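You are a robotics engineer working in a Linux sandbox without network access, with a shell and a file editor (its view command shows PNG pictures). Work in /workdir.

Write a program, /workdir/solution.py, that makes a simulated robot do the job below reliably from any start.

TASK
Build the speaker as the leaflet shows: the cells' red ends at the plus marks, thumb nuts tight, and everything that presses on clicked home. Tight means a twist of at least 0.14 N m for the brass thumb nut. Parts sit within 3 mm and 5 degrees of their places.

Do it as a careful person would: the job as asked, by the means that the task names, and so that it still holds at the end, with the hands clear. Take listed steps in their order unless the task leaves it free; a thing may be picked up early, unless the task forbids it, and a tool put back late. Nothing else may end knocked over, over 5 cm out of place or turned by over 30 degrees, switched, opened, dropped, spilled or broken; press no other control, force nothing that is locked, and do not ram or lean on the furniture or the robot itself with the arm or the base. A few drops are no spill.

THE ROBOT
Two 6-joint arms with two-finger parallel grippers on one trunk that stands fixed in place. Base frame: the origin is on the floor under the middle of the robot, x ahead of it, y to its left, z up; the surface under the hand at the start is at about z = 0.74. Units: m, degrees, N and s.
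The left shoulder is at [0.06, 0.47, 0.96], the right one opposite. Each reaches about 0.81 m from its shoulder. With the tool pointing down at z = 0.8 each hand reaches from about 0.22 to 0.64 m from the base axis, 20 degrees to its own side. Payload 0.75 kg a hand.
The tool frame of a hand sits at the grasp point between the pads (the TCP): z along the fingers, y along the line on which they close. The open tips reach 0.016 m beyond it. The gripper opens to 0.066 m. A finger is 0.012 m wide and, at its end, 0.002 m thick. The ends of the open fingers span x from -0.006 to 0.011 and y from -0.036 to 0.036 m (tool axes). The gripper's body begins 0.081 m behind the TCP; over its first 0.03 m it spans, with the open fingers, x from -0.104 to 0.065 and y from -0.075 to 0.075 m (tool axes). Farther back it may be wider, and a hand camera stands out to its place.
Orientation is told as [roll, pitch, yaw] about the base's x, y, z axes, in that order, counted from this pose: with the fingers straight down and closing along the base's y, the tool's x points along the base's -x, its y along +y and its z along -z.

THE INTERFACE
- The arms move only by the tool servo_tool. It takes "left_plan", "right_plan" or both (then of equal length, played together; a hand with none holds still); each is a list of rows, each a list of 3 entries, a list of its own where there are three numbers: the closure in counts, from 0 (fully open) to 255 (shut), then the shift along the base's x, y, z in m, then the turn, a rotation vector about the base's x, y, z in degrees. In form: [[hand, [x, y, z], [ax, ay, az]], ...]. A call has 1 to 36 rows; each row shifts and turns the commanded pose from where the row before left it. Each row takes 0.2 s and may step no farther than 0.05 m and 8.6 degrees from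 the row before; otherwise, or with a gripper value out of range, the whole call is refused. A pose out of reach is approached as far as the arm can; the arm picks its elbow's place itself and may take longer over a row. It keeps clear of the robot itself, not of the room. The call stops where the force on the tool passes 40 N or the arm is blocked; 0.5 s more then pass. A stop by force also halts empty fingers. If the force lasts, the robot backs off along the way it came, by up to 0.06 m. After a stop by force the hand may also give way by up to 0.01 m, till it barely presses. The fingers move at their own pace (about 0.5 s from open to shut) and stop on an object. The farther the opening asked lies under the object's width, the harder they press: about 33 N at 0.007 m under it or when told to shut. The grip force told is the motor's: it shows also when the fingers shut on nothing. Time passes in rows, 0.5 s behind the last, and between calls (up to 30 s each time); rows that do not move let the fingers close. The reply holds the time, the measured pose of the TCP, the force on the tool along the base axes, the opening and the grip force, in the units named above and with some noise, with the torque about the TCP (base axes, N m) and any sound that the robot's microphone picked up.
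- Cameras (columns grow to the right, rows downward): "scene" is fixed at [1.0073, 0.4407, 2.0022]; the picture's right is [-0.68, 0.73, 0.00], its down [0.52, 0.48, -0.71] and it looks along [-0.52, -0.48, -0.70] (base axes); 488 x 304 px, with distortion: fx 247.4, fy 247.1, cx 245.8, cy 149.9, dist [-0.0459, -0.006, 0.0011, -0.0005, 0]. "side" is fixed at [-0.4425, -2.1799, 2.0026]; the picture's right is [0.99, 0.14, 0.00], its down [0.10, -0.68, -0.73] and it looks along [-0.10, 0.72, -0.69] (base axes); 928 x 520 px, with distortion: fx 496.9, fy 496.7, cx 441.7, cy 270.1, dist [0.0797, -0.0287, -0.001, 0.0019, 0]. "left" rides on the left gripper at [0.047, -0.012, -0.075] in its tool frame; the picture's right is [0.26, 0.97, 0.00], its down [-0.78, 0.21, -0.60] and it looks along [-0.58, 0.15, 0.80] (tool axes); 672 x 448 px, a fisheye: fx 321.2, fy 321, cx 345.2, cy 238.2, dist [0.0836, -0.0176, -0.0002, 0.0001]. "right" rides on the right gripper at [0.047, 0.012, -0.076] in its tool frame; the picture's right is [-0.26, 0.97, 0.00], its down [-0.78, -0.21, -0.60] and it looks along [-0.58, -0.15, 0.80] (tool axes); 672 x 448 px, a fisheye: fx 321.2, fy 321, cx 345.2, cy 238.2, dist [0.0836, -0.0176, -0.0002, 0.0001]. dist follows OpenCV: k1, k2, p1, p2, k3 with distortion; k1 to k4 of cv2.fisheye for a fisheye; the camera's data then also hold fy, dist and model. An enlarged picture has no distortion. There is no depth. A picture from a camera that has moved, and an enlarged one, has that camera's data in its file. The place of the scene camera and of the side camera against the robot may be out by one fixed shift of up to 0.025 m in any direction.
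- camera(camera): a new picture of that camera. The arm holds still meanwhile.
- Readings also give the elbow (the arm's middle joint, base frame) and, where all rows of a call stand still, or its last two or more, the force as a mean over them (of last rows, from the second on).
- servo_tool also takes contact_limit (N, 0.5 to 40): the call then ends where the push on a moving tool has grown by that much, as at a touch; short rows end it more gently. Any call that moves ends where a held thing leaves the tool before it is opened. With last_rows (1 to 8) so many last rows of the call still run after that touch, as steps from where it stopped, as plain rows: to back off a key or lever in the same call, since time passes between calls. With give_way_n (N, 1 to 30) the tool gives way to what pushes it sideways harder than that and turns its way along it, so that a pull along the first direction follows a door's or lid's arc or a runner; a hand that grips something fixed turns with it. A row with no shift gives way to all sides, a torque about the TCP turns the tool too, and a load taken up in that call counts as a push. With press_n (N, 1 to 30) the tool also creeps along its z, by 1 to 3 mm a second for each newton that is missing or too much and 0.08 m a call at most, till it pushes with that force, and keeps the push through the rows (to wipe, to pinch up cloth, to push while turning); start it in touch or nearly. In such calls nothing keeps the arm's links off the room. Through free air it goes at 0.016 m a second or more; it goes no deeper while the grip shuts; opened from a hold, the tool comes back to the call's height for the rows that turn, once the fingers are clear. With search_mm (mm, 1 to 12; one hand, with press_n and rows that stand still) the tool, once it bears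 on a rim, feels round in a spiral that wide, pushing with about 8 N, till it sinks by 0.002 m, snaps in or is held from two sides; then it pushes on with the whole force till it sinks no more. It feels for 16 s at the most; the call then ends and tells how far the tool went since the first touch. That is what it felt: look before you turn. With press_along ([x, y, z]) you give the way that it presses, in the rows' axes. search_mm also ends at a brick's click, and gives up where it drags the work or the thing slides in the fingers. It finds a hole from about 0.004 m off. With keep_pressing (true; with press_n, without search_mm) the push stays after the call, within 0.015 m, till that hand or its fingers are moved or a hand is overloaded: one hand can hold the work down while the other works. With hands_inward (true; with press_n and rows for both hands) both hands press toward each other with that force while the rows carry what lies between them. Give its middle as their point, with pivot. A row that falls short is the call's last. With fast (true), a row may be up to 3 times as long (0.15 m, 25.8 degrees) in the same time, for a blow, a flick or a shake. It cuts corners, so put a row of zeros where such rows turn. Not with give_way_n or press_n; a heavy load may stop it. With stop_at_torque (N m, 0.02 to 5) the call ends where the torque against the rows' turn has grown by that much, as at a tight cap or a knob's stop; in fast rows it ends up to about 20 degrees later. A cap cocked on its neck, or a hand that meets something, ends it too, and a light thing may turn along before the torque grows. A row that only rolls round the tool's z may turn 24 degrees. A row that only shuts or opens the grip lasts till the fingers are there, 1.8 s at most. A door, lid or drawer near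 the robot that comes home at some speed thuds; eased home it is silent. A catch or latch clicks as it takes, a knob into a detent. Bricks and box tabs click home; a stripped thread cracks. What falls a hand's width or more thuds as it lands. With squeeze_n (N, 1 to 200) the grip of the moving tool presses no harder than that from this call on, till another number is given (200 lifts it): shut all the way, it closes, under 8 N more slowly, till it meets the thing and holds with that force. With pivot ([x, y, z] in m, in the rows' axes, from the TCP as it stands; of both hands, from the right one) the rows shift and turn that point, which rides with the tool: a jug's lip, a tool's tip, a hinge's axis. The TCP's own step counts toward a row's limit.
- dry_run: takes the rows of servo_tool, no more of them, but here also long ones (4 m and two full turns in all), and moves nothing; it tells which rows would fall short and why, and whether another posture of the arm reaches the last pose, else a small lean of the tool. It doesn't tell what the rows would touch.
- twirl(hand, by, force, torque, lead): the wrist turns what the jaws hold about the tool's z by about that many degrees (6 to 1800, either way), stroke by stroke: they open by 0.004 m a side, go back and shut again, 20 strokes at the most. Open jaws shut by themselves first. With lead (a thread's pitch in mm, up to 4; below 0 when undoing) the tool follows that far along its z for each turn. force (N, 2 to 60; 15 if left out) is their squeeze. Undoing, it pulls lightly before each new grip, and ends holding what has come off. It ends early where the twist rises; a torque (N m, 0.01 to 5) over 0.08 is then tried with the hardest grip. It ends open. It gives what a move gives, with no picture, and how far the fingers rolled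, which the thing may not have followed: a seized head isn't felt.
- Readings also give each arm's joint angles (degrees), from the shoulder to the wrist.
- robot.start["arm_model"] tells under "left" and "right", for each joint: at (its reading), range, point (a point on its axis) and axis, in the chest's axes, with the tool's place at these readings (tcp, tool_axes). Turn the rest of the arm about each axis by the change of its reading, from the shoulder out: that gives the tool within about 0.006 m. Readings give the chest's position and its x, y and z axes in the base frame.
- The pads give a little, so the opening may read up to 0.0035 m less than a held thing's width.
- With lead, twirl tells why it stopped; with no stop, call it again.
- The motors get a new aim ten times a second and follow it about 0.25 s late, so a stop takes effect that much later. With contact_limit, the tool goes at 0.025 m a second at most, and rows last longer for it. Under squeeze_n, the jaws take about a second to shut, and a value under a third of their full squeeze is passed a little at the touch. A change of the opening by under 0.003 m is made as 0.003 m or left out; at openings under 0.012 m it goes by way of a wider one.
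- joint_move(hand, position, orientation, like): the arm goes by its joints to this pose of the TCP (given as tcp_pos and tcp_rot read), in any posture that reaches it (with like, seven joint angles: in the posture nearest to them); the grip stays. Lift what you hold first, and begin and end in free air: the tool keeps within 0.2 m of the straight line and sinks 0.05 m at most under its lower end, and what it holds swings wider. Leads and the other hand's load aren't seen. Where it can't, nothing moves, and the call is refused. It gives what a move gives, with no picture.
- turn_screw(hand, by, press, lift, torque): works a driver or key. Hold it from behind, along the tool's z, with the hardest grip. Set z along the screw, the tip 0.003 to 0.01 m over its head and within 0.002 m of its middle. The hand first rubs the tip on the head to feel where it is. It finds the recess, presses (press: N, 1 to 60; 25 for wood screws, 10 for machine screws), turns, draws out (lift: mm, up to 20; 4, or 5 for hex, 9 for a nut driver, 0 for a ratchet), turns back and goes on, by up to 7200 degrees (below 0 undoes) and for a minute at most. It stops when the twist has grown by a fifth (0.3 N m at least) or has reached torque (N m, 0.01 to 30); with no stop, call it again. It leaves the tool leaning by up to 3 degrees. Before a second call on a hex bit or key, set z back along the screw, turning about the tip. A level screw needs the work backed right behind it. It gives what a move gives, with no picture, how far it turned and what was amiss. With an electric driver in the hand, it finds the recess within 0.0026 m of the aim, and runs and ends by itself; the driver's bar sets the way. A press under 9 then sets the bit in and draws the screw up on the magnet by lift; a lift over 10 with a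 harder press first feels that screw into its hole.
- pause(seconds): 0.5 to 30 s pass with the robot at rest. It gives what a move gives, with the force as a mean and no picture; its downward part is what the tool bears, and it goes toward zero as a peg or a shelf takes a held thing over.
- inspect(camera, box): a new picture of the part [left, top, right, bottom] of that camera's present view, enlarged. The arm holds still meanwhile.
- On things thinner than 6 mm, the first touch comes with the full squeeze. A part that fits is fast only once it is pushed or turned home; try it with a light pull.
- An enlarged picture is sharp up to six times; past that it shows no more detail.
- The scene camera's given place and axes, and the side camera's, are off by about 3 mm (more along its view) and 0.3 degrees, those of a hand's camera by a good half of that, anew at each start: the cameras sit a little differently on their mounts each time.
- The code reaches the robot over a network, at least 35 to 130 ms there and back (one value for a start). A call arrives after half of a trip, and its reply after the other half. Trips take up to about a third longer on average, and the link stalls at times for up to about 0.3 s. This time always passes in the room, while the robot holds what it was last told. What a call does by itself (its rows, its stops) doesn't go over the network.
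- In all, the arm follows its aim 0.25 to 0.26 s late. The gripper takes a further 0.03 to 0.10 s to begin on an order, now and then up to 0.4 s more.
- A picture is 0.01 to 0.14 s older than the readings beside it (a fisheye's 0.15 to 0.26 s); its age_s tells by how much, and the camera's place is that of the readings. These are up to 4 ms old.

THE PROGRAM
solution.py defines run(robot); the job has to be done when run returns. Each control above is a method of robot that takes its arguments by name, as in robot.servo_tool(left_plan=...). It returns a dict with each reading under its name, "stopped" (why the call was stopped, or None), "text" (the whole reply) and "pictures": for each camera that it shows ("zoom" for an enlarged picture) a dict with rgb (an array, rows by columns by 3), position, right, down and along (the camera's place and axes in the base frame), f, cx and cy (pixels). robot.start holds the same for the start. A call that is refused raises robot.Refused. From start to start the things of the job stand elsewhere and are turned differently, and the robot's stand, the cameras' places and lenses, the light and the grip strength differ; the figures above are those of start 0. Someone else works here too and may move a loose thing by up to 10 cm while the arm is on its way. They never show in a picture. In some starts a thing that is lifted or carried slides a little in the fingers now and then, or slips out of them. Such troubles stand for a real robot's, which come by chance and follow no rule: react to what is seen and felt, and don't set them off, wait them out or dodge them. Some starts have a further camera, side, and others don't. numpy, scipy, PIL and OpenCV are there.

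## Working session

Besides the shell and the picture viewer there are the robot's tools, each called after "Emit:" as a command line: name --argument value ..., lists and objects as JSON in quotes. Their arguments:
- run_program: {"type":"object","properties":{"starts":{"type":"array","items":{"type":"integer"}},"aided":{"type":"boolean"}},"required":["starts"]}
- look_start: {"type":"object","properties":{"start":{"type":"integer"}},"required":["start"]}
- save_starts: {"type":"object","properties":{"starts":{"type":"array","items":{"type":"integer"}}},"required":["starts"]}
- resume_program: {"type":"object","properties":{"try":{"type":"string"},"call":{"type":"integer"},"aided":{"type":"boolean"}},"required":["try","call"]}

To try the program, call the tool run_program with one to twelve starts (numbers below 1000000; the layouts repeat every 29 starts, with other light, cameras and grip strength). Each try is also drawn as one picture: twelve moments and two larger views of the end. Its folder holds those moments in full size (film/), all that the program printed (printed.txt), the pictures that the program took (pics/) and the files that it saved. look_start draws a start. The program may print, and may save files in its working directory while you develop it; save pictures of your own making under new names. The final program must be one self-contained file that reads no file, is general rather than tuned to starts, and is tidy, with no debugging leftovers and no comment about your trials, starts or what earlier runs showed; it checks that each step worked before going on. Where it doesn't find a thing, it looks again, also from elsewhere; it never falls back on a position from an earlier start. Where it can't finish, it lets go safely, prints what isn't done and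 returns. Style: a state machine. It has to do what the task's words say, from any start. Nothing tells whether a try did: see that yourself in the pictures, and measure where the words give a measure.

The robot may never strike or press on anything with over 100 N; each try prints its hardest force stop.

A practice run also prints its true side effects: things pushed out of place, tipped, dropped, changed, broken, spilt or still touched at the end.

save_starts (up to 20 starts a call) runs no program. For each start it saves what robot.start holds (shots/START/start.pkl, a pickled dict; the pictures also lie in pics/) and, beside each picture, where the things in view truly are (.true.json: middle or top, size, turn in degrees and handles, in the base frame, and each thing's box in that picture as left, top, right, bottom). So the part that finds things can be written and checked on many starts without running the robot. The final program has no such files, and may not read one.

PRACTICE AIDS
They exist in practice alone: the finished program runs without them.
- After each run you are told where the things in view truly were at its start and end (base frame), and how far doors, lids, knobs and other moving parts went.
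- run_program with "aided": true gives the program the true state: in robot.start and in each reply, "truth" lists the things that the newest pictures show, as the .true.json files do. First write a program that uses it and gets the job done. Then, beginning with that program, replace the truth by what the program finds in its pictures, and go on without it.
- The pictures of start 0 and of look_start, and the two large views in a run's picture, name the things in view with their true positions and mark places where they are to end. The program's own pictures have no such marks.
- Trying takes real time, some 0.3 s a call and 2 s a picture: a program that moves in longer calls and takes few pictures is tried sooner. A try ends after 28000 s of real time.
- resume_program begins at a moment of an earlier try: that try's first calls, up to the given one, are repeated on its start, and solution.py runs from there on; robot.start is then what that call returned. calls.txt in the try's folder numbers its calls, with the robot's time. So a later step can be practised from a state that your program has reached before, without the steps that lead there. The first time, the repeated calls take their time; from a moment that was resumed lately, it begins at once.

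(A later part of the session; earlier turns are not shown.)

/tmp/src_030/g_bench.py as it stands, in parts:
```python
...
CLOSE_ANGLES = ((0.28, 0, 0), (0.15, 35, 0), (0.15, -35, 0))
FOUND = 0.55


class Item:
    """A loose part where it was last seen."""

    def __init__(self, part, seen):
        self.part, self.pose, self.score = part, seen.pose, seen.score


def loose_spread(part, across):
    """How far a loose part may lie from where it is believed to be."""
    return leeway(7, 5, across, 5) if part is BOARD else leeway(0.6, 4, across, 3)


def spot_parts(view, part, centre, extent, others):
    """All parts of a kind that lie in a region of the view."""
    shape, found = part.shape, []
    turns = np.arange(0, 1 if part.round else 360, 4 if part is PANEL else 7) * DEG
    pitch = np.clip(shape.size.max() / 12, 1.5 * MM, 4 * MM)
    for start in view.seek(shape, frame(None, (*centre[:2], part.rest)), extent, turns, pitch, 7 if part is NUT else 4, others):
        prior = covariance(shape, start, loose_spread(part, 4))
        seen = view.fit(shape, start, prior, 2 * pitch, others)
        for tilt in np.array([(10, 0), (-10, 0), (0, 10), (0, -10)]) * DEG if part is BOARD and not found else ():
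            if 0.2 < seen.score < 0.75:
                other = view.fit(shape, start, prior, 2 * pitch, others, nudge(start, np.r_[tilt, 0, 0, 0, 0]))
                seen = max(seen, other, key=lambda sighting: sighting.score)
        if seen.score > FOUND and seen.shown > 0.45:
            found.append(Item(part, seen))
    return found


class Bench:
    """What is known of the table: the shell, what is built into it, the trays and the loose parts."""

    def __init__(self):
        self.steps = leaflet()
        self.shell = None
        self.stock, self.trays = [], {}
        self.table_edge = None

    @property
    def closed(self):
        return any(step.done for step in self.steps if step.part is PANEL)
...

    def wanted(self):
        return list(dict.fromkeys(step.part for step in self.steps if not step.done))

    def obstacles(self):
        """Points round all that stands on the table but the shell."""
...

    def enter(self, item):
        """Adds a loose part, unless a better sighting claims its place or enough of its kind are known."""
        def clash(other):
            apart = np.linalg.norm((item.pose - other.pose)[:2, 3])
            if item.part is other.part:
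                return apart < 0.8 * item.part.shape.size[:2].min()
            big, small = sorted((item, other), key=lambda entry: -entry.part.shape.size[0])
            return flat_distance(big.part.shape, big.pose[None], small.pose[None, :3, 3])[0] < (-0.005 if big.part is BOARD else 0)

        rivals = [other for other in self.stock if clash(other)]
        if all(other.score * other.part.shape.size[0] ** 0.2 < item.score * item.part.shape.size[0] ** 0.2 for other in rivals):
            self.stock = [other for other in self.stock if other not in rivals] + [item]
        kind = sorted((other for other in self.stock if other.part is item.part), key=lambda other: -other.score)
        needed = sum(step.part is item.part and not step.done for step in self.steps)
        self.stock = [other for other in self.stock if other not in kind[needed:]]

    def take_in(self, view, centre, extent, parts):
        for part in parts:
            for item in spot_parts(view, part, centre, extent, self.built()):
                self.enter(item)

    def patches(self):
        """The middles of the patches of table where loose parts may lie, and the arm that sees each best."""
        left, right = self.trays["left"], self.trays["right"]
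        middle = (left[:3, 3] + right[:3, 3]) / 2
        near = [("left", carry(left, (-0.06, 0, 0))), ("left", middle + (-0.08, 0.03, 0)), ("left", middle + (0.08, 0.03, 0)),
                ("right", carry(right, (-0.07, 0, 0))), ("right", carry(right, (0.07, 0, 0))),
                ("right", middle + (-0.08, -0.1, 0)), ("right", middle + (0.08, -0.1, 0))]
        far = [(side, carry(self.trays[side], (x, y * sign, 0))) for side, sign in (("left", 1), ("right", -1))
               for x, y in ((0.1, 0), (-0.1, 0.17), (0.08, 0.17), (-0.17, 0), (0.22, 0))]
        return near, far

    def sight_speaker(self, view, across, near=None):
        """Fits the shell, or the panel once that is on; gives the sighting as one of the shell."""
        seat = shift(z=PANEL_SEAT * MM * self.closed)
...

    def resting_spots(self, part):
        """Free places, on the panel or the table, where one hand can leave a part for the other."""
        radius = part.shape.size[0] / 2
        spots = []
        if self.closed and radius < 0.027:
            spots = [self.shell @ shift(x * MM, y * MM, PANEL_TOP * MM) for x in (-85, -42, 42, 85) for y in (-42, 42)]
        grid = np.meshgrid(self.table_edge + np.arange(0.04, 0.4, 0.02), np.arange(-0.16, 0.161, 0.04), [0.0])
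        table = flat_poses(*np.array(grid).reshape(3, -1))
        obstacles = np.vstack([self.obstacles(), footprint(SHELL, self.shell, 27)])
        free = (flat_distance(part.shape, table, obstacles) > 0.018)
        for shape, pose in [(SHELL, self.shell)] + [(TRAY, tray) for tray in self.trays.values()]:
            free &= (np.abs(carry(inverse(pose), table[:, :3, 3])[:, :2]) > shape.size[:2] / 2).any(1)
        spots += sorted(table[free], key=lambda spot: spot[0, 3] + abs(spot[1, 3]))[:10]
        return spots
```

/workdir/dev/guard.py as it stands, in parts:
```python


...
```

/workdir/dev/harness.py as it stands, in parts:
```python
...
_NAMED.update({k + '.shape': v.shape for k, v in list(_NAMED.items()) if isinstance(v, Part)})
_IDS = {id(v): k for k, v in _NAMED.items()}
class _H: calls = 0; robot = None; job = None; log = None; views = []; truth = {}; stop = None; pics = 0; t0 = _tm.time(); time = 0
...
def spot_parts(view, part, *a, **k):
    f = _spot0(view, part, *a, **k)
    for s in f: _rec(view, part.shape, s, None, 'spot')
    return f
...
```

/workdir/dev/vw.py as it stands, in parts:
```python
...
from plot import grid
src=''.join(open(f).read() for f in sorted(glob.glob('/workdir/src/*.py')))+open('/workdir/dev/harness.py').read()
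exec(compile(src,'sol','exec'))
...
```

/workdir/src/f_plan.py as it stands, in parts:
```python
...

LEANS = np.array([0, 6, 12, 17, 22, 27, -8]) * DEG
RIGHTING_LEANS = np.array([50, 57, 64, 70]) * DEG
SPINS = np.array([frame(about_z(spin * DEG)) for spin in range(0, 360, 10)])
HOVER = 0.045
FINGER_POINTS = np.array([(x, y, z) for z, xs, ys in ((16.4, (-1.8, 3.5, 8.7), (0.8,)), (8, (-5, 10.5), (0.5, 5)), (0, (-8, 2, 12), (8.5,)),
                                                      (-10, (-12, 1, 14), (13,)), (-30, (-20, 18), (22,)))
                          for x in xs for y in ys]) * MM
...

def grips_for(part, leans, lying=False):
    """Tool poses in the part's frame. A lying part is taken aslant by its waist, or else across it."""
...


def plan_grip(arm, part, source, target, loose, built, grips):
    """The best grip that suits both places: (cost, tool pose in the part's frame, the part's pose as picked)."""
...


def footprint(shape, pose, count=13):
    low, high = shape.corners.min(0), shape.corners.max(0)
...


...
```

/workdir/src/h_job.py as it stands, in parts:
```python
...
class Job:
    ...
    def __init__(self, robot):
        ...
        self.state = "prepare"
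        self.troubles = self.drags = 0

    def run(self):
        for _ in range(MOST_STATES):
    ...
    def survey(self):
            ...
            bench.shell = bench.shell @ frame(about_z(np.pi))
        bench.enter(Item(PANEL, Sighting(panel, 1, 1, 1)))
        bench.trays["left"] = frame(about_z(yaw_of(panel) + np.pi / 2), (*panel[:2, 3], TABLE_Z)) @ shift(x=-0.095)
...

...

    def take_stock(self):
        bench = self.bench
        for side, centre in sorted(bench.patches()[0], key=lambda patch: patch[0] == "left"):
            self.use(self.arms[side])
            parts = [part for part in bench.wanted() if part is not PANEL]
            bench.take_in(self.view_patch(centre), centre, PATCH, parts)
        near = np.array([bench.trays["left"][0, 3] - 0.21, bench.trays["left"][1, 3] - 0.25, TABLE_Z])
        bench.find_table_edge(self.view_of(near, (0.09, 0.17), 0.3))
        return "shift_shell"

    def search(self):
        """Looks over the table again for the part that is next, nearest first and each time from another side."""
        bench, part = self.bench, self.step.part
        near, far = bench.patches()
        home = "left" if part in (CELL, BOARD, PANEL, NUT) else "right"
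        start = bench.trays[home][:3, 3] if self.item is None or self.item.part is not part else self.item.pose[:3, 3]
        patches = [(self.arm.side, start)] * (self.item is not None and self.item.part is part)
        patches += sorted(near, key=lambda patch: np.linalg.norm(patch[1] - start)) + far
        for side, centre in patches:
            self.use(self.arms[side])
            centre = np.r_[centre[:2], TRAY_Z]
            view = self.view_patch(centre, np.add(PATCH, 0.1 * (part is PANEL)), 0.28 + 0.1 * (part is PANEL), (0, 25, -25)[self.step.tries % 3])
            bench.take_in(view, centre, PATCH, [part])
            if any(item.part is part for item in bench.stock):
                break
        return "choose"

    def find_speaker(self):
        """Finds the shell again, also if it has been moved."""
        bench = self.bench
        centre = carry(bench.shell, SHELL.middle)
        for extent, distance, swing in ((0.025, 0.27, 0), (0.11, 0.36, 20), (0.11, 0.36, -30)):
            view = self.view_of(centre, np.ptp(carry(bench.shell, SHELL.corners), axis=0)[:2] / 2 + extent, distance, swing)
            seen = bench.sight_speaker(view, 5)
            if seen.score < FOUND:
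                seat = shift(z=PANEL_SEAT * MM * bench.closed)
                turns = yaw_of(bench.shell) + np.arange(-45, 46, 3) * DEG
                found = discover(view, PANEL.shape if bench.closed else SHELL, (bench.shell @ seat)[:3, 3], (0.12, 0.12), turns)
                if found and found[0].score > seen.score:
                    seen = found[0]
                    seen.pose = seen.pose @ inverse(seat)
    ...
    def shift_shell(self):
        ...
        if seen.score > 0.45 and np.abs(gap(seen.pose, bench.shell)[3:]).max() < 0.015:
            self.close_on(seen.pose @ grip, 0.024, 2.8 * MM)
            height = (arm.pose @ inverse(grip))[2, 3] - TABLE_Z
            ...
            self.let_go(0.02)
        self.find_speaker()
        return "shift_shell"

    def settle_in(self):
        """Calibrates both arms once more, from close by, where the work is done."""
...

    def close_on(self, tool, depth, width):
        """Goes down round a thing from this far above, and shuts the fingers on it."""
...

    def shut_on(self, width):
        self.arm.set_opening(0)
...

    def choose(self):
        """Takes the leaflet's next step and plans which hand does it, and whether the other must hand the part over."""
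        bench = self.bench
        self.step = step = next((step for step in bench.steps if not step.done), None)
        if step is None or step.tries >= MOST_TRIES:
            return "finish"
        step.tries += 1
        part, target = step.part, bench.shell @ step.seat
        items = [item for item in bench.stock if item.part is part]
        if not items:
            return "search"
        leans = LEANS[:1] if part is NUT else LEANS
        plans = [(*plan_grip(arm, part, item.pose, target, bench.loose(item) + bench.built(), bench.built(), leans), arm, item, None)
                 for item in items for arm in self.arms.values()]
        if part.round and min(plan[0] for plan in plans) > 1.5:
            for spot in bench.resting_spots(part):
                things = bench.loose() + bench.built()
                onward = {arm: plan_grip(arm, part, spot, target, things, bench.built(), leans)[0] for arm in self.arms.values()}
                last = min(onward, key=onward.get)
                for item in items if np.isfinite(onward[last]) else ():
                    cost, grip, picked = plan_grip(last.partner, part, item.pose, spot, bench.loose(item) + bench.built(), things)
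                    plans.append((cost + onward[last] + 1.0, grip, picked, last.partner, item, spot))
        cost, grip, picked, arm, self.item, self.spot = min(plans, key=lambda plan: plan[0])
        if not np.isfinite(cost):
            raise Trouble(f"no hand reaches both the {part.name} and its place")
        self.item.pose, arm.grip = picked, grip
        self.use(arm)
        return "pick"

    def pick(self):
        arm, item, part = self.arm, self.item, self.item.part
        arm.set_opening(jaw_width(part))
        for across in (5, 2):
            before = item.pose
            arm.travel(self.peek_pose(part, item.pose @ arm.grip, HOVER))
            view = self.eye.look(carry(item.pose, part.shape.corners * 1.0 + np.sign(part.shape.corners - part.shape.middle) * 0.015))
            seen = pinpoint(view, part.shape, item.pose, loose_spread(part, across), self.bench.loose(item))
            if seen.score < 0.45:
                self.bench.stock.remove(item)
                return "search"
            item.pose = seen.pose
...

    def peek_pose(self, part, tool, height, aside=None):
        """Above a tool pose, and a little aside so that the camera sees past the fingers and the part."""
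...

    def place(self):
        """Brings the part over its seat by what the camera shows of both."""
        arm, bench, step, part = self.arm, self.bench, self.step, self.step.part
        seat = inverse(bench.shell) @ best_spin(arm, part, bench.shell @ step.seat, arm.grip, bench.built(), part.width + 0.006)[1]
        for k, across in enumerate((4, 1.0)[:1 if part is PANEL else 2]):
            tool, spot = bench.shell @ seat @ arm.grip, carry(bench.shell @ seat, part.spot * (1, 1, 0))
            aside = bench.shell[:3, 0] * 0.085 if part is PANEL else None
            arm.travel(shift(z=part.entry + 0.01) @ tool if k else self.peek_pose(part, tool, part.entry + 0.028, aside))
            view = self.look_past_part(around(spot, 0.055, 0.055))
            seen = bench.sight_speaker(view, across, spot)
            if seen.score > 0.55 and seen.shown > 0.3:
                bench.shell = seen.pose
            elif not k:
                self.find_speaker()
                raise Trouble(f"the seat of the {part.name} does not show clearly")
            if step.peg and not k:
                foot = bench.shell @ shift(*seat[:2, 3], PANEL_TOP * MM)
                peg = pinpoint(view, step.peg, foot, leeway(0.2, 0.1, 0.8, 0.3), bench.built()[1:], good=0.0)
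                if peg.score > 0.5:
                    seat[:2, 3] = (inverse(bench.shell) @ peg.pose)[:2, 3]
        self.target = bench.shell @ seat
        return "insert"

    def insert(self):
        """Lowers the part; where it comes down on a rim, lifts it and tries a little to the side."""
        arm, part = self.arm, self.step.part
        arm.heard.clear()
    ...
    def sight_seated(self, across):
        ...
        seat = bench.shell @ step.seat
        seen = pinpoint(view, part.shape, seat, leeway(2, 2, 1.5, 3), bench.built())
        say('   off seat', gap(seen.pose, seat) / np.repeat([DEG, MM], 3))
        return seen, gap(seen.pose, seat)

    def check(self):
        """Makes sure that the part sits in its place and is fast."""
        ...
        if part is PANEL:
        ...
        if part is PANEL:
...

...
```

```bash
cd /workdir && python3 - <<'E'
import sys; sys.path.insert(0,'dev')
from sub import *
sub('f_plan.py','''LEANS = np.array([0, 6, 12, 17, 22, 27, -8]) * DEG
RIGHTING_LEANS = np.array([50, 57, 64, 70]) * DEG''','''LEANS = np.array([0, 6, 12, 17, 22, 27, 32, -8]) * DEG
RIGHTING_LEANS = np.array([50, 57, 64, 70, -46, -52, -58]) * DEG''')
block('f_plan.py','def grips_for','def plan_grip','''def upright_grips(part, leans=LEANS):
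    return [grip_pose(part.spot, heading, lean) for heading in part.headings for lean in leans]


def righting_grips(part):
    """Grips aslant on the waist: the hand leans one way to take the part lying, and the other way to stand it up."""
    return [tool_pose(UP * part.waist, 0.0, lean) @ shift(-3 * MM, 0, -12 * MM) for lean in RIGHTING_LEANS]


''')
# ---- bench
block('g_bench.py','class Item:','class Bench:','''class Item:
    """A loose part where it was last seen."""

    def __init__(self, part, pose, score):
        self.part, self.pose, self.score = part, pose, score

    @property
    def lying(self):
        return self.part.topples and self.pose[2, 2] < 0.7

    @property
    def shape(self):
        return self.part.side_shape if self.lying else self.part.shape

    @property
    def middle(self):
        return carry(self.pose, self.shape.middle)

    def spread(self, across):
        """How far it may lie from where it is believed to be."""
        return leeway(*((7, 5) if self.part is BOARD else (2, 7) if self.lying else (1.2, 4)), across, 5 if self.part is BOARD else 3)


def spot_parts(view, part, place, extent, others):
    """All parts of a kind that rest round about a place in the view as that pose does, turned any way."""
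    sought, found = Item(part, place, 0.0), []
    shape = sought.shape
    turns = np.arange(0, 1 if part.round and not sought.lying else 360, 4 if part is PANEL else 7 + 5 * sought.lying) * DEG
    pitch = np.clip(shape.size.max() / 12, 1.5 * MM, 4 * MM)
    for start in view.seek(shape, place, extent, turns, pitch, 7 if part is NUT or sought.lying else 4, others):
        prior = covariance(shape, start, sought.spread(4))
        seen = view.fit(shape, start, prior, 2 * pitch, others)
        for tilt in np.array([(10, 0), (-10, 0), (0, 10), (0, -10)]) * DEG if part is BOARD and not found else ():
            if 0.2 < seen.score < 0.75:
                other = view.fit(shape, start, prior, 2 * pitch, others, nudge(start, np.r_[tilt, 0, 0, 0, 0]))
                seen = max(seen, other, key=lambda sighting: sighting.score)
        if seen.score > FOUND and seen.shown > 0.45:
            found.append(Item(part, seen.pose, seen.score))
    return found


''')
sub('g_bench.py','''        self.stock, self.trays = [], {}
''','''        self.stock, self.gone, self.trays = [], [], {}
''')
block('g_bench.py','    def wanted(self):','    def obstacles','''    def lacking(self, part):
        """How many parts of a kind are still needed and not yet clearly seen."""
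        return (sum(step.part is part and not step.done for step in self.steps)
                - sum(item.part is part and item.score > SURE for item in self.stock))

    def wanted(self, side):
        return list(dict.fromkeys(step.part for step in self.steps if not step.done and step.part.home == side))

''')
sub('g_bench.py','FOUND = 0.55\n','FOUND, SURE = 0.55, 0.68\n')
block('g_bench.py','    def enter(self, item):','    def patches','''    def enter(self, item):
        """Adds a loose part, unless a better sighting claims its place or enough of its kind are known."""
        def clash(other):
            if item.part is other.part:
                return np.linalg.norm((item.middle - other.middle)[:2]) < 0.8 * item.shape.size[:2].min()
            big, small = sorted((item, other), key=lambda entry: -entry.shape.size[0])
            place = frame(None, big.middle) if big.lying else big.pose
            return flat_distance(big.shape, place[None], small.middle[None, None])[0] < (-0.005 if big.part is BOARD else 0)

        rivals = [other for other in self.stock if clash(other)]
        if all(other.score * other.shape.size[0] ** 0.2 < item.score * item.shape.size[0] ** 0.2 for other in rivals):
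            self.stock = [other for other in self.stock if other not in rivals] + [item]
        kind = sorted((other for other in self.stock if other.part is item.part), key=lambda other: -other.score)
        needed = sum(step.part is item.part and not step.done for step in self.steps)
        self.stock = [other for other in self.stock if other not in kind[needed:]]

    def strike(self, item):
        """Forgets a part that was not where it seemed to be, and trusts that place less from now on."""
        self.stock = [other for other in self.stock if other is not item]
        self.gone.append(item)

    def take_in(self, view, centre, extent, parts, lying=False, rise=0.0):
        """Enters the parts of these kinds that show in a patch of the view, at the trays' height or above it."""
        for part in parts:
            place = shift(*centre[:2], part.rest + rise)
            if lying:
                place = shift(*centre[:2], TRAY_Z - 2 * MM + rise) @ part.side_pose
            for item in spot_parts(view, part, place, extent, self.built()):
                doubts = sum(other.part is part and np.linalg.norm(other.middle - item.middle) < 0.015 for other in self.gone)
                doubts += np.linalg.norm(item.middle - self.trays[part.home][:3, 3]) > 0.31
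                item.score *= 0.8 ** doubts
                self.enter(item)

''')
block('g_bench.py','    def resting_spots',None,'''    def resting_spots(self, part):
        """Free places, on the panel or the table, where a part can be left to be taken anew."""
        spots = []
        if self.closed and part.shape.size[0] < 0.054:
            spots = [self.shell @ shift(x * MM, y * MM, PANEL_TOP * MM) for x in (-85, -42, 0, 42, 85) for y in (-41, 41)]
            taken = np.vstack([footprint(shape, pose) for shape, pose in self.built()[4:] + self.loose()] + [np.zeros(3)])
            spots = [spot for spot in spots if flat_distance(part.shape, spot[None], taken)[0] > 3 * MM]
        yaws = np.arange(0, 1 if part.round else 360, 90) * DEG
        table = flat_poses(*np.array(np.meshgrid(self.table_edge + np.arange(0.04, 0.4, 0.02), np.arange(-0.16, 0.161, 0.04), yaws)).reshape(3, -1))
        free = flat_distance(part.shape, table, np.vstack([self.obstacles(), footprint(SHELL, self.shell, 27)])) > 0.018
        free &= table[:, 0, 3] > self.table_edge + part.shape.size[0] / 2 + 0.02
        for shape, pose in [(SHELL, self.shell)] + [(TRAY, tray) for tray in self.trays.values()]:
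            free &= (np.abs(carry(inverse(pose), table[:, :3, 3])[:, :2]) > shape.size[:2] / 2).any(1)
        spots += sorted(table[free], key=lambda spot: spot[0, 3] + abs(spot[1, 3]))[:10 if part.round else 24]
        return [spot @ shift(z=-part.shape.corners[:, 2].min()) for spot in spots]
''')
# ---- job
sub('h_job.py',"bench.enter(Item(PANEL, Sighting(panel, 1, 1, 1)))","bench.enter(Item(PANEL, panel, 1.0))")
block('h_job.py','    def take_stock(self):','    def find_speaker','''    def take_stock(self):
        """Looks over the trays and between them for the loose parts, and for the table's edge."""
        bench = self.bench
        for side in ("right", "left"):
            self.use(self.arms[side])
            parts = [part for part in bench.wanted(side) if part is not PANEL]
            views = [(self.view_patch(centre), centre) for owner, centre in bench.patches()[0] if owner == side]
            for view, centre in views:
                bench.take_in(view, centre, PATCH, parts)
            for view, centre in views:
                bench.take_in(view, centre, PATCH, [part for part in parts if part.topples and part is not NUT and bench.lacking(part) > 0], True)
        near = np.array([bench.trays["left"][0, 3] - 0.21, bench.trays["left"][1, 3] - 0.25, TABLE_Z])
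        bench.find_table_edge(self.view_of(near, (0.09, 0.17), 0.3))
        return "shift_shell"

    def search(self):
        """Looks over the table again for the part that is next: where it last was, then outward from its tray,
        and each time from another side."""
        bench, part = self.bench, self.step.part
        near, far = bench.patches()
        home = bench.trays[part.home][:3, 3]
        last = [(self.arm.side, self.item.middle)] if self.item and self.item.part is part else []
        near.sort(key=lambda patch: np.linalg.norm(patch[1] - home))
        far.sort(key=lambda patch: np.linalg.norm(patch[1] - home))
        for k, (side, centre) in enumerate(last + near[:4] + far[:5] + near[4:] + far[5:]):
            self.use(self.arms[side])
            centre = np.r_[centre[:2], TRAY_Z]
            extra = 0.1 * (part is PANEL) + 0.03 * (k < len(last))
            extent = np.maximum(PATCH, 0.13 * (k < len(last)))
            view = self.view_patch(centre, np.add(PATCH, extra), 0.28 + extra, (0, 25, -25)[self.step.tries % 3])
            over_speaker = flat_distance(SHELL, bench.shell[None], centre[None, None])[0] < 0.08
            for rise in (0.0, (PANEL_TOP - 4) * MM)[:1 + (bench.closed and over_speaker)]:
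                for lying in (False, True)[:1 + part.topples]:
                    if not any(item.part is part and item.score > SURE for item in bench.stock):
                        bench.take_in(view, centre, extent, [part], lying, rise)
            if any(item.part is part and item.score > (SURE if k < 4 else 0.0) for item in bench.stock):
                break
        return "choose"

''')
block('h_job.py','    def close_on(','    def shut_on','''    def hover_over(self, tool, depth):
        arm, above = self.arm, shift(z=depth) @ tool
        arm.require(arm.move(above, pace=0.015), above, 0.012)
        arm.settle(above, 0.8 * MM)

    def close_on(self, tool, width):
        """Goes down round a thing from just above it, and shuts the fingers on it."""
        arm = self.arm
        left = arm.glide(tool, 0.006)
        if left > 3.5 * MM:
            raise Trouble("the fingers came down on something")
        if arm.lift > TOUCH_FORCE or left > 1 * MM:
            arm.bear_down(0)
        else:
            arm.settle(tool, 1.0 * MM, 2)
        self.shut_on(width)

''')
sub('h_job.py','''            self.close_on(seen.pose @ grip, 0.024, 2.8 * MM)''','''            self.hover_over(seen.pose @ grip, 0.024)
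            self.close_on(seen.pose @ grip, 2.8 * MM)''')
sub('h_job.py','''                self.close_on(tool, 4 * MM if stroke else 13 * MM, NUT.width)''','''                self.hover_over(tool, 4 * MM if stroke else 13 * MM)
                self.close_on(tool, NUT.width)''')
block('h_job.py','    def choose(self):','    def peek_pose','''    def choose(self):
        """Takes the leaflet's next step, and plans which hand does it and how."""
        bench = self.bench
        self.step = step = next((step for step in bench.steps if not step.done), None)
        if step is None or step.tries >= MOST_TRIES:
            return "finish"
        step.tries += 1
        items = [item for item in bench.stock if item.part is step.part]
        if not items:
            return "search"
        items = [item for item in items if item.score > SURE] or items
        cost, grip, picked, arm, self.item, self.spot = plan_handling(bench, self.arms.values(), items, bench.shell @ step.seat)
        if cost > HOPELESS:
            for item in items:
                bench.strike(item)
            raise Trouble(f"no hand can take the {step.part.name} to its place")
        self.item.pose, arm.grip = picked, grip
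        self.use(arm)
        return "pick"

    def pick(self):
        """Comes closer to the part look by look, the last from just above it, and takes it."""
        arm, item, part = self.arm, self.item, self.item.part
        arm.set_opening(jaw_width(part))
        depth = carry(item.pose, part.shape.corners)[:, 2].max() - carry(item.pose @ arm.grip, FINGER_POINTS)[:, 2].min() + 4 * MM
        across, close = 5, False
        for _ in range(4):
            before = item.pose
            if close:
                self.hover_over(item.pose @ arm.grip, depth)
            else:
                arm.travel(self.peek_pose(part, item.pose @ arm.grip, max(HOVER, depth + 0.015)))
            view = self.eye.look(carry(item.pose, part.shape.corners + np.sign(part.shape.corners - part.shape.middle) * 0.015))
            seen = pinpoint(view, item.shape, item.pose, item.spread(across), self.bench.loose(item))
            if seen.score < (0.3 if close else 0.45):
                self.bench.strike(item)
                return "search"
            moved = np.linalg.norm(carry(before, part.spot) - carry(seen.pose, part.spot))
            if close and moved < 3 * MM:
                break
            item.pose, across, close = seen.pose, 2, moved < 5 * MM or across == 2
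        tool = item.pose @ arm.grip
        self.close_on(tool, part.width)
        self.bench.stock.remove(item)
        arm.grip = inverse(item.pose) @ arm.pose
        arm.grip, arm.load = arm.grip @ shift(y=carry(inverse(arm.grip), part.spot)[1]), part
        above = arm.within_reach(shift(z=HOVER) @ tool)
        arm.require(arm.move(shift(z=0.015) @ tool, above, pace=0.012, rests=0), above, np.inf)
        return "place" if self.spot is None else "set_down"

''')
sub('f_plan.py','def footprint','''def plan_handling(bench, arms, items, target):
    """The best way to bring one of the items to the target: (cost, grip, its pose as picked, arm, item, spot).
    Where there is a spot, it is first put down there, to be taken anew."""
    part, built = items[0].part, bench.built()
    last_grips = upright_grips(part, LEANS[:1] if part is NUT else LEANS)
    plans = [(*plan_grip(arm, part, item.pose, target, bench.loose(item) + built, built, last_grips), arm, item, None)
             for item in items for arm in arms if not item.lying]
    plans.append((np.inf, None, None, None, items[0], None))
    for spot in bench.resting_spots(part) if part is not PANEL else ():
        least = min(plan[0] for plan in plans)
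        if least < RELAY_COST + 0.5:
            break
        onward = RELAY_COST + min(plan_grip(arm, part, spot, target, bench.loose() + built, built, last_grips)[0] for arm in arms)
        for item, arm in [(item, arm) for item in items for arm in arms] if onward < least else ():
            things = bench.loose(item) + built
            cost, grip, picked = plan_grip(arm, part, item.pose, spot, things, things, righting_grips(part) if item.lying else upright_grips(part))
            plans.append((cost + onward, grip, picked, arm, item, spot))
    return min(plans, key=lambda plan: plan[0])


def footprint''')
sub('f_plan.py','HOVER = 0.045\n','HOVER = 0.045\nRELAY_COST, HOPELESS = 1.5, 25.0\n')
block('h_job.py','    def place(self):','    def insert','''    def place(self):
        """Brings the part over its seat by what the camera shows of both."""
        arm, bench, step, part = self.arm, self.bench, self.step, self.step.part
        seat = inverse(bench.shell) @ best_spin(arm, part, bench.shell @ step.seat, arm.grip, bench.built(), part.width + 0.006)[1]
        half = 0.05 + min(part.shape.size[1] / 2, 0.03)
        for k, across in enumerate((4, 1.0)[:1 if part is PANEL else 2]):
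            tool, spot = bench.shell @ seat @ arm.grip, carry(bench.shell @ seat, part.spot * (1, 1, 0))
            aside = bench.shell[:3, 0] * 0.085 if part is PANEL else None
            arm.travel(shift(z=part.entry + 0.01) @ tool if k else self.peek_pose(part, tool, part.entry + 0.028, aside))
            view = self.look_past_part(around(spot, half, half))
            seen = bench.sight_speaker(view, across, spot)
            if seen.score > 0.55 and seen.shown > (0.3 if k else 0.2):
                bench.shell = seen.pose
            elif not k and not self.doubted:
                self.doubted = True
                raise Trouble(f"the seat of the {part.name} does not show clearly")
            if step.peg and not k:
                foot = bench.shell @ shift(*seat[:2, 3], PANEL_TOP * MM)
                others = [thing for thing in bench.built()[1:] if np.linalg.norm((thing[1] - foot)[:2, 3]) > 5 * MM]
                peg = pinpoint(view, step.peg, foot, leeway(0.2, 0.1, 0.8, 0.3), others, good=0.0)
                if peg.score > 0.5:
                    seat[:2, 3] = (inverse(bench.shell) @ peg.pose)[:2, 3]
        self.target, self.doubted = bench.shell @ seat, False
        return "insert"

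''')
sub('h_job.py',"        self.troubles = self.drags = 0\n","        self.troubles = self.drags = 0\n        self.doubted = False\n")
block('h_job.py','    def check(self):','    def push(self):','''    def check(self):
        """Makes sure that the part sits in its place and is fast; takes it again if it lies askew."""
        bench, step, part = self.bench, self.step, self.step.part
        for swing in (None, 0, 40, -40)[part is PANEL:]:
            if swing is not None:
                centre = carry(bench.shell @ step.seat, part.shape.middle)
                self.arm.travel(self.eye.lookout(centre, 0.27 if part is PANEL else 0.18, swing * DEG))
            seen, off = self.sight_seated(3)
            if seen.score > 0.45 or step.fast:
                break
        centred = np.hypot(*off[3:5]) < 2.5 * MM and np.linalg.norm(off[:3]) < (2.5 if part is PANEL else 6) * DEG
        if step.fast or (seen.score > 0.45 and centred and part in (BOARD, PANEL, DRIVER) and off[5] < 2.2 * MM):
            step.done = True
            return "choose"
        self.item.pose, self.target = seen.pose, seen.pose
        if seen.score <= 0.45:
            self.find_speaker()
            return "search"
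        if centred and (part.clicks or part is NUT):
            return "screw" if part is NUT else "push"
        bench.stock.append(self.item)
        return "choose"

''')
sub('h_job.py','''        seen = pinpoint(view, part.shape, seat, leeway(2, 2, 1.5, 3), bench.built())
''','''        seen = pinpoint(view, part.shape, seat, leeway(3, 2, 2, 4), bench.built())
''')
sub('h_job.py','''        if arm.load and not self.holds(arm.load):
            self.item.pose = frame(self.item.pose[:3, :3], (*arm.pose[:2, 3], arm.load.rest))
            arm.load = None
''','''        lost = arm.load and not self.holds(arm.load)
        if lost:
            self.item.pose, arm.load = arm.pose @ inverse(arm.grip), None
''')
sub('h_job.py','''        self.find_speaker()
        if self.step is None:
            return "shift_shell"
''','''        if lost:
            return "check" if np.linalg.norm((self.item.pose - bench.shell @ self.step.seat)[:2, 3]) < 0.03 else "search"
        self.find_speaker()
        if self.step is None:
            return "shift_shell"
''')
sub('dev/harness.py',"_IDS = {","_NAMED.update({k + '.side_shape': v.side_shape for k, v in list(_NAMED.items()) if isinstance(v, Part) and v.topples})\n_IDS = {")
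sub('dev/harness.py',"_rec(view, part.shape, s, None, 'spot')","_rec(view, s.shape, s, None, 'spot')")
E
cat > /tmp/m.py <<'E'
import sys,glob,time; sys.path.insert(0,'/workdir/dev')
from vw import *
j=snap('029_start6','*_choose'); b=j.bench; st=b.steps[2]
t=time.time(); p=plan_handling(b,j.arms.values(),[i for i in b.stock if i.part is BOARD],b.shell@st.seat); print(p[0],p[3].side,p[5],np.arccos(-p[1][2,2])/DEG,time.time()-t)
j=snap('030_start3','0343_choose'); b=j.bench
for s in b.steps[:12]: s.done=True
b.stock=[i for i in b.stock if i.part not in (NUT,GRILLE,TWEETER)]
rng=np.random.default_rng(0)
for k in range(24):
    xy=(0.405,-0.157) if k<8 else (rng.uniform(.38,.55),rng.uniform(-.3,-.1)); yaw=k*45 if k<8 else rng.uniform(0,360)
    it=Item(TWEETER,frame(about_z(yaw*DEG),(*xy,TABLE_Z))@TWEETER.side_pose,1); b.stock.append(it)
    t=time.time(); p=plan_handling(b,j.arms.values(),[it],b.shell@b.steps[12].seat); b.stock.remove(it)
    print(np.round(xy,3),round(yaw),'%.1f'%p[0],p[3] and p[3].side,p[5] is not None and np.round((inverse(b.shell)@p[5])[:3,3]/MM),p[1] is not None and round(np.arcsin(p[1][0,2])/DEG),'%.1fs'%(time.time()-t))
E
timeout 400 python3 /tmp/m.py
```

```text
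2.734995314842907 left None 32.0 0.4047849178314209
[ 0.41 -0.16] 0 5.7 right [ 42. -41.  50.] 64 2.1s
[ 0.41 -0.16] 45 inf None False False 1.8s
[ 0.41 -0.16] 90 3.6 right [ 42. -41.  50.] 64 2.2s
[ 0.41 -0.16] 135 3.3 right [ 42. -41.  50.] 64 2.3s
[ 0.41 -0.16] 180 3.2 right [ 42. -41.  50.] 64 2.3s
[ 0.41 -0.16] 225 3.1 right [ 42. -41.  50.] 64 1.8s
[ 0.41 -0.16] 270 5.5 right [ 42. -41.  50.] 70 2.4s
[ 0.41 -0.16] 315 5.4 right [ 42. -41.  50.] 70 2.2s
[ 0.49 -0.25] 15 15.8 right [ -0. -41.  50.] -46 1.9s
[ 0.38 -0.14] 329 7.1 right [ 42. -41.  50.] 70 2.5s
[ 0.48 -0.15] 196 inf None False False 1.9s
[ 0.54 -0.14] 1 4.5 right [ -0. -41.  50.] -52 2.5s
[ 0.53 -0.29] 263 3.3 right [ 42. -41.  50.] 64 2.2s
[ 0.41 -0.13] 195 3.6 right [ 42. -41.  50.] 64 1.9s
[ 0.43 -0.21] 10 5.4 right [ -0. -41.  50.] -52 2.0s
[ 0.4  -0.17] 233 3.1 right [ 42. -41.  50.] 64 2.1s
[ 0.48 -0.22] 359 4.2 right [ 42. -41.  50.] 64 2.2s
[ 0.55 -0.16] 234 inf None False False 1.9s
[ 0.5  -0.22] 49 15.6 right [ -0. -41.  50.] -46 1.9s
[ 0.5 -0.2] 112 3.4 right [ 42. -41.  50.] 64 2.1s
[ 0.46 -0.12] 336 12.1 right [ 42. -41.  50.] 70 2.2s
[ 0.44 -0.19] 116 3.4 right [ 42. -41.  50.] 64 2.1s
[ 0.48 -0.23] 141 3.3 right [ 42. -41.  50.] 64 2.2s
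[ 0.53 -0.26] 224 inf None False False 1.8s
```

```bash
cd /workdir; ls; wc -l src/*.py; cat build.sh; cat dev/_stop.py; cat dev/harness.py
```

```text
__pycache__
build.sh
dev
mont.py
pics
runs
shots
solution.py
src
start0
summ.py
summ.txt
    82 src/a_geom.py
   116 src/b1_shape.py
   209 src/b2_kit.py
   255 src/c_arm.py
   191 src/d_view.py
   161 src/e_eye.py
   180 src/f_plan.py
   181 src/g_bench.py
   568 src/h_job.py
  1943 total
#!/bin/bash
# build.sh LIMIT_S dev-files...   (LIMIT_S=0: final build, no guard)
cd /workdir; L=$1; shift
cat src/*.py "$@" > solution.py
if [ "$L" != 0 ]; then sed "s/LIMIT_S/$L/" dev/guard.py >> solution.py; fi
grep -n "while " solution.py; python3 -m py_compile solution.py && wc -l solution.py

_H.stop=lambda j: j.troubles>10
MOST_TRIES=3
_choose0=Job.choose
def _choose(self):
    for s in self.bench.steps:
        if not s.done and (s.part is NUT or s.tries>=MOST_TRIES and self.bench.closed):
            s.done=True
            if s.part is not NUT: print('SKIPPED', s.part.name)
            continue
        if not s.done: break
    return _choose0(self)
Job.choose=_choose
_push0=Job.push
def _push(self):
    r=_push0(self)
    return 'choose' if r=='finish' else r
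Job.push=_push


# ================= development harness (not part of the final program)
import pickle as _pk, io as _io, os as _os, time as _tm, traceback as _tb, base64 as _b64, zlib as _zl
np.set_printoptions(precision=2, suppress=True, linewidth=200)
_NAMED = {k: v for k, v in list(globals().items()) if isinstance(v, (Part, Shape))}
_NAMED.update({k + '.shape': v.shape for k, v in list(_NAMED.items()) if isinstance(v, Part)})
_NAMED.update({k + '.side_shape': v.side_shape for k, v in list(_NAMED.items()) if isinstance(v, Part) and v.topples})
_IDS = {id(v): k for k, v in _NAMED.items()}
class _H: calls = 0; robot = None; job = None; log = None; views = []; truth = {}; stop = None; pics = 0; t0 = _tm.time(); time = 0
class _P(_pk.Pickler):
    def persistent_id(self, o):
        if o is _H.robot and o is not None: return 'robot'
        return _IDS.get(id(o))
    def reducer_override(self, o):
        if isinstance(o, type) and o.__name__ in ('Job', 'Arm', 'Eye', 'Bench', 'Item', 'Step', 'Sighting', 'Shape'): return (_pk.loads, (_pk.dumps(None),)) if 0 else NotImplemented
        return NotImplemented
def _flat(o, memo):
    if o is _H.robot and o is not None: return ('@', 'robot')
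    if id(o) in _IDS: return ('@', _IDS[id(o)])
    if type(o).__name__ in ('Job', 'Arm', 'Eye', 'Bench', 'Item', 'Step', 'Sighting'):
        if id(o) not in memo:
            memo[id(o)] = None
            memo[id(o)] = (type(o).__name__, {k: _flat({a: b for a, b in v.items() if a not in ('pictures', 'truth')} if k == 'reply' else v, memo) for k, v in o.__dict__.items()})
        return ('#', id(o))
    if isinstance(o, dict): return ('d', [(_flat(k, memo), _flat(v, memo)) for k, v in o.items()])
    if isinstance(o, (list, tuple, set)): return (type(o).__name__[0], [_flat(v, memo) for v in o])
    return ('v', o)
def _unflat(data, robot):
    root, memo = data
    objs = {k: globals()[n].__new__(globals()[n]) for k, (n, _) in memo.items()}
    def u(x):
        t, v = x
        if t == '@': return robot if v == 'robot' else _NAMED[v]
        if t == '#': return objs[v]
        if t == 'd': return {u(a): u(b) for a, b in v}
        if t in 'lts': return {'l': list, 't': tuple, 's': set}[t](u(a) for a in v)
        return v
    for k, (_, d) in memo.items(): objs[k].__dict__.update({a: u(b) for a, b in d.items()})
    return u(root)
def say(*a):
    if _H.log: print(*a, file=_H.log, flush=True)
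def _pp(P): return '(%.1f %.1f %.1f | %.1f %.1f %.1f)' % (*(P[:3, 3] / MM), P[0, 2] / DEG, P[1, 2] / DEG, yaw_of(P) / DEG)
class _Robot:
    def __init__(self, r): self._r = r; self.start = r.start; self.Refused = r.Refused
    def __getattr__(self, name):
        f = getattr(self._r, name)
        def call(**kw):
            try: r = f(**kw)
            finally: _H.calls += 1
            _H.time = r.get('time', _H.time)
            if 'truth' in r: _H.truth = r['truth']
            if name in ('inspect', 'camera'): _H.pics += 1; return r
            side = kw.get('hand') or ('left' if 'left_plan' in kw else 'right')
            rows = kw.get(side + '_plan') or []
            extra = ' / '.join(l for l in r['text'].split('\n') if not l.startswith(('time', 'left_', 'right_', 'chest', 'truth', 'stops so far')) and 'joints allow' not in l)[:600]
            say('  %d t%.0f %s %s n%d d%s %s-> p%s F%s T%s o%.1f g%.0f %s' % (_H.calls, _H.time, name[:5], side[0], len(rows), np.round(np.sum([x[1] for x in rows], 0) / MM, 1) if rows else '',
                {k: v for k, v in kw.items() if 'plan' not in k and k != 'hand'} or '', np.round(np.array(r[side + '_tcp_pos']) / MM, 1), np.array(r[side + '_force']), np.array(r[side + '_torque']), r[side + '_opening'] / MM, r[side + '_grasp_force'], extra))
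            return r
        return call
_look0 = Eye.look
def _look(self, points):
    v = _look0(self, points); v.rec = dict(n=len(_H.views), call=_H.calls, state=_H.job.state, side=self.arm.side, camera=v.camera, f=v.focal, c=v.centre, opening=self.arm.opening, tool=self.arm.pose, joints=self.arm.joints.copy(), fits=[], truth=_H.truth,
        jpg=cv2.imencode('.jpg', v.rgb[:, :, ::-1], [cv2.IMWRITE_JPEG_QUALITY, 95, cv2.IMWRITE_JPEG_SAMPLING_FACTOR, cv2.IMWRITE_JPEG_SAMPLING_FACTOR_444])[1])
    _H.views.append(v.rec); say(' view', v.rec['n'], self.arm.side, 'call', _H.calls, _pp(self.arm.pose)); return v
Eye.look = _look
def _rec(view, shape, seen, guess=None, tag='', others=()):
    if not hasattr(view, 'rec'): return
    names = lambda things: [(_IDS[id(s)], p) for s, p in things if id(s) in _IDS]
    view.rec['fits'].append(dict(shape=_IDS.get(id(shape)), pose=seen.pose.copy(), score=seen.score, guess=guess, others=names([*view.covers, *others])))
    say('   %s %s s%.2f' % (tag, shape.name, seen.score), *(['a%.2f sh%.2f t%.2f' % (seen.agreement, seen.shown, seen.tone)] if isinstance(seen, Sighting) else []), _pp(seen.pose), '' if guess is None else 'd' + str(gap(seen.pose, guess) / np.repeat([DEG, MM], 3)))
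_pin0, _dis0, _spot0 = pinpoint, discover, spot_parts
def pinpoint(view, shape, guess, spread, others=(), *a, **k):
    s = _pin0(view, shape, guess, spread, others, *a, **k); _rec(view, shape, s, guess, 'pin', others); return s
def discover(view, shape, *a, **k):
    f = _dis0(view, shape, *a, **k)
    for s in f[:2]: _rec(view, shape, s, None, 'dis')
    return f
def spot_parts(view, part, *a, **k):
    f = _spot0(view, part, *a, **k)
    for s in f: _rec(view, s.shape, s, None, 'spot')
    return f
_cal0 = Eye.calibrate
def _cal(self):
    r = _cal0(self); say('   cal', self.arm.side, self.arm.errors / DEG, self.mount_turn / DEG, 'mount', (self.mount - self.given_mount)[:3, 3] / MM, [_pp(p) for p in r.values()][-2:]); return r
Eye.calibrate = _cal
_adv0 = Job.advance
def _adv(self):
    st = self.state; k = self.bench.steps.index(self.step) if self.step else -1
    memo = {}; _pk.dump((_flat(self, memo), memo), open('snap_%04d_%s.pkl' % (_H.calls, st), 'wb'))
    say('STATE', st, 'call', _H.calls, 'step', k, self.step and self.step.part.name, self.arm.side, 't%.0f real%.0f' % (_H.time, _tm.time() - _H.t0))
    if _H.stop and _H.stop(self): self.state = 'finish'; return
    _adv0(self)
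    if st in ('take_stock', 'search', 'survey'):
        say(' shell', _pp(self.bench.shell) if self.bench.shell is not None else None, 'edge', self.bench.table_edge, 'trays', [_pp(p) for p in self.bench.trays.values()])
        for i in self.bench.stock: say('  stock', i.part.name, '%.2f' % i.score, _pp(i.pose))
    if st == 'choose' and self.state == 'pick': say(' plan', self.arm.side, 'lean %.0f' % (np.arccos(min(1, -self.arm.grip[2, 2])) / DEG), 'spot', None if self.spot is None else _pp(self.spot))
Job.advance = _adv
_print0 = print
def print(*a, **k):
    if 'file' not in k: say('!!', *a)
    _print0(*a, **k)
RESUME = None
def run(robot):
    _H.log = open('log.txt', 'w'); _H.robot = robot = _Robot(robot)
    try:
        if RESUME:
            _H.calls = RESUME[0]; _H.job = job = _unflat(_pk.loads(_zl.decompress(_b64.b64decode(RESUME[1]))), robot)
            if 'patch_job' in globals(): patch_job(job)
        else: _H.job = job = Job(robot)
        job.run()
    except Exception: print(_tb.format_exc()[-900:])
    finally: _pk.dump(_H.views, open('views.pkl', 'wb')); print('calls', _H.calls, 'pics', _H.pics, 'sim %.0f real %.0f' % (_H.time, _tm.time() - _H.t0))
```

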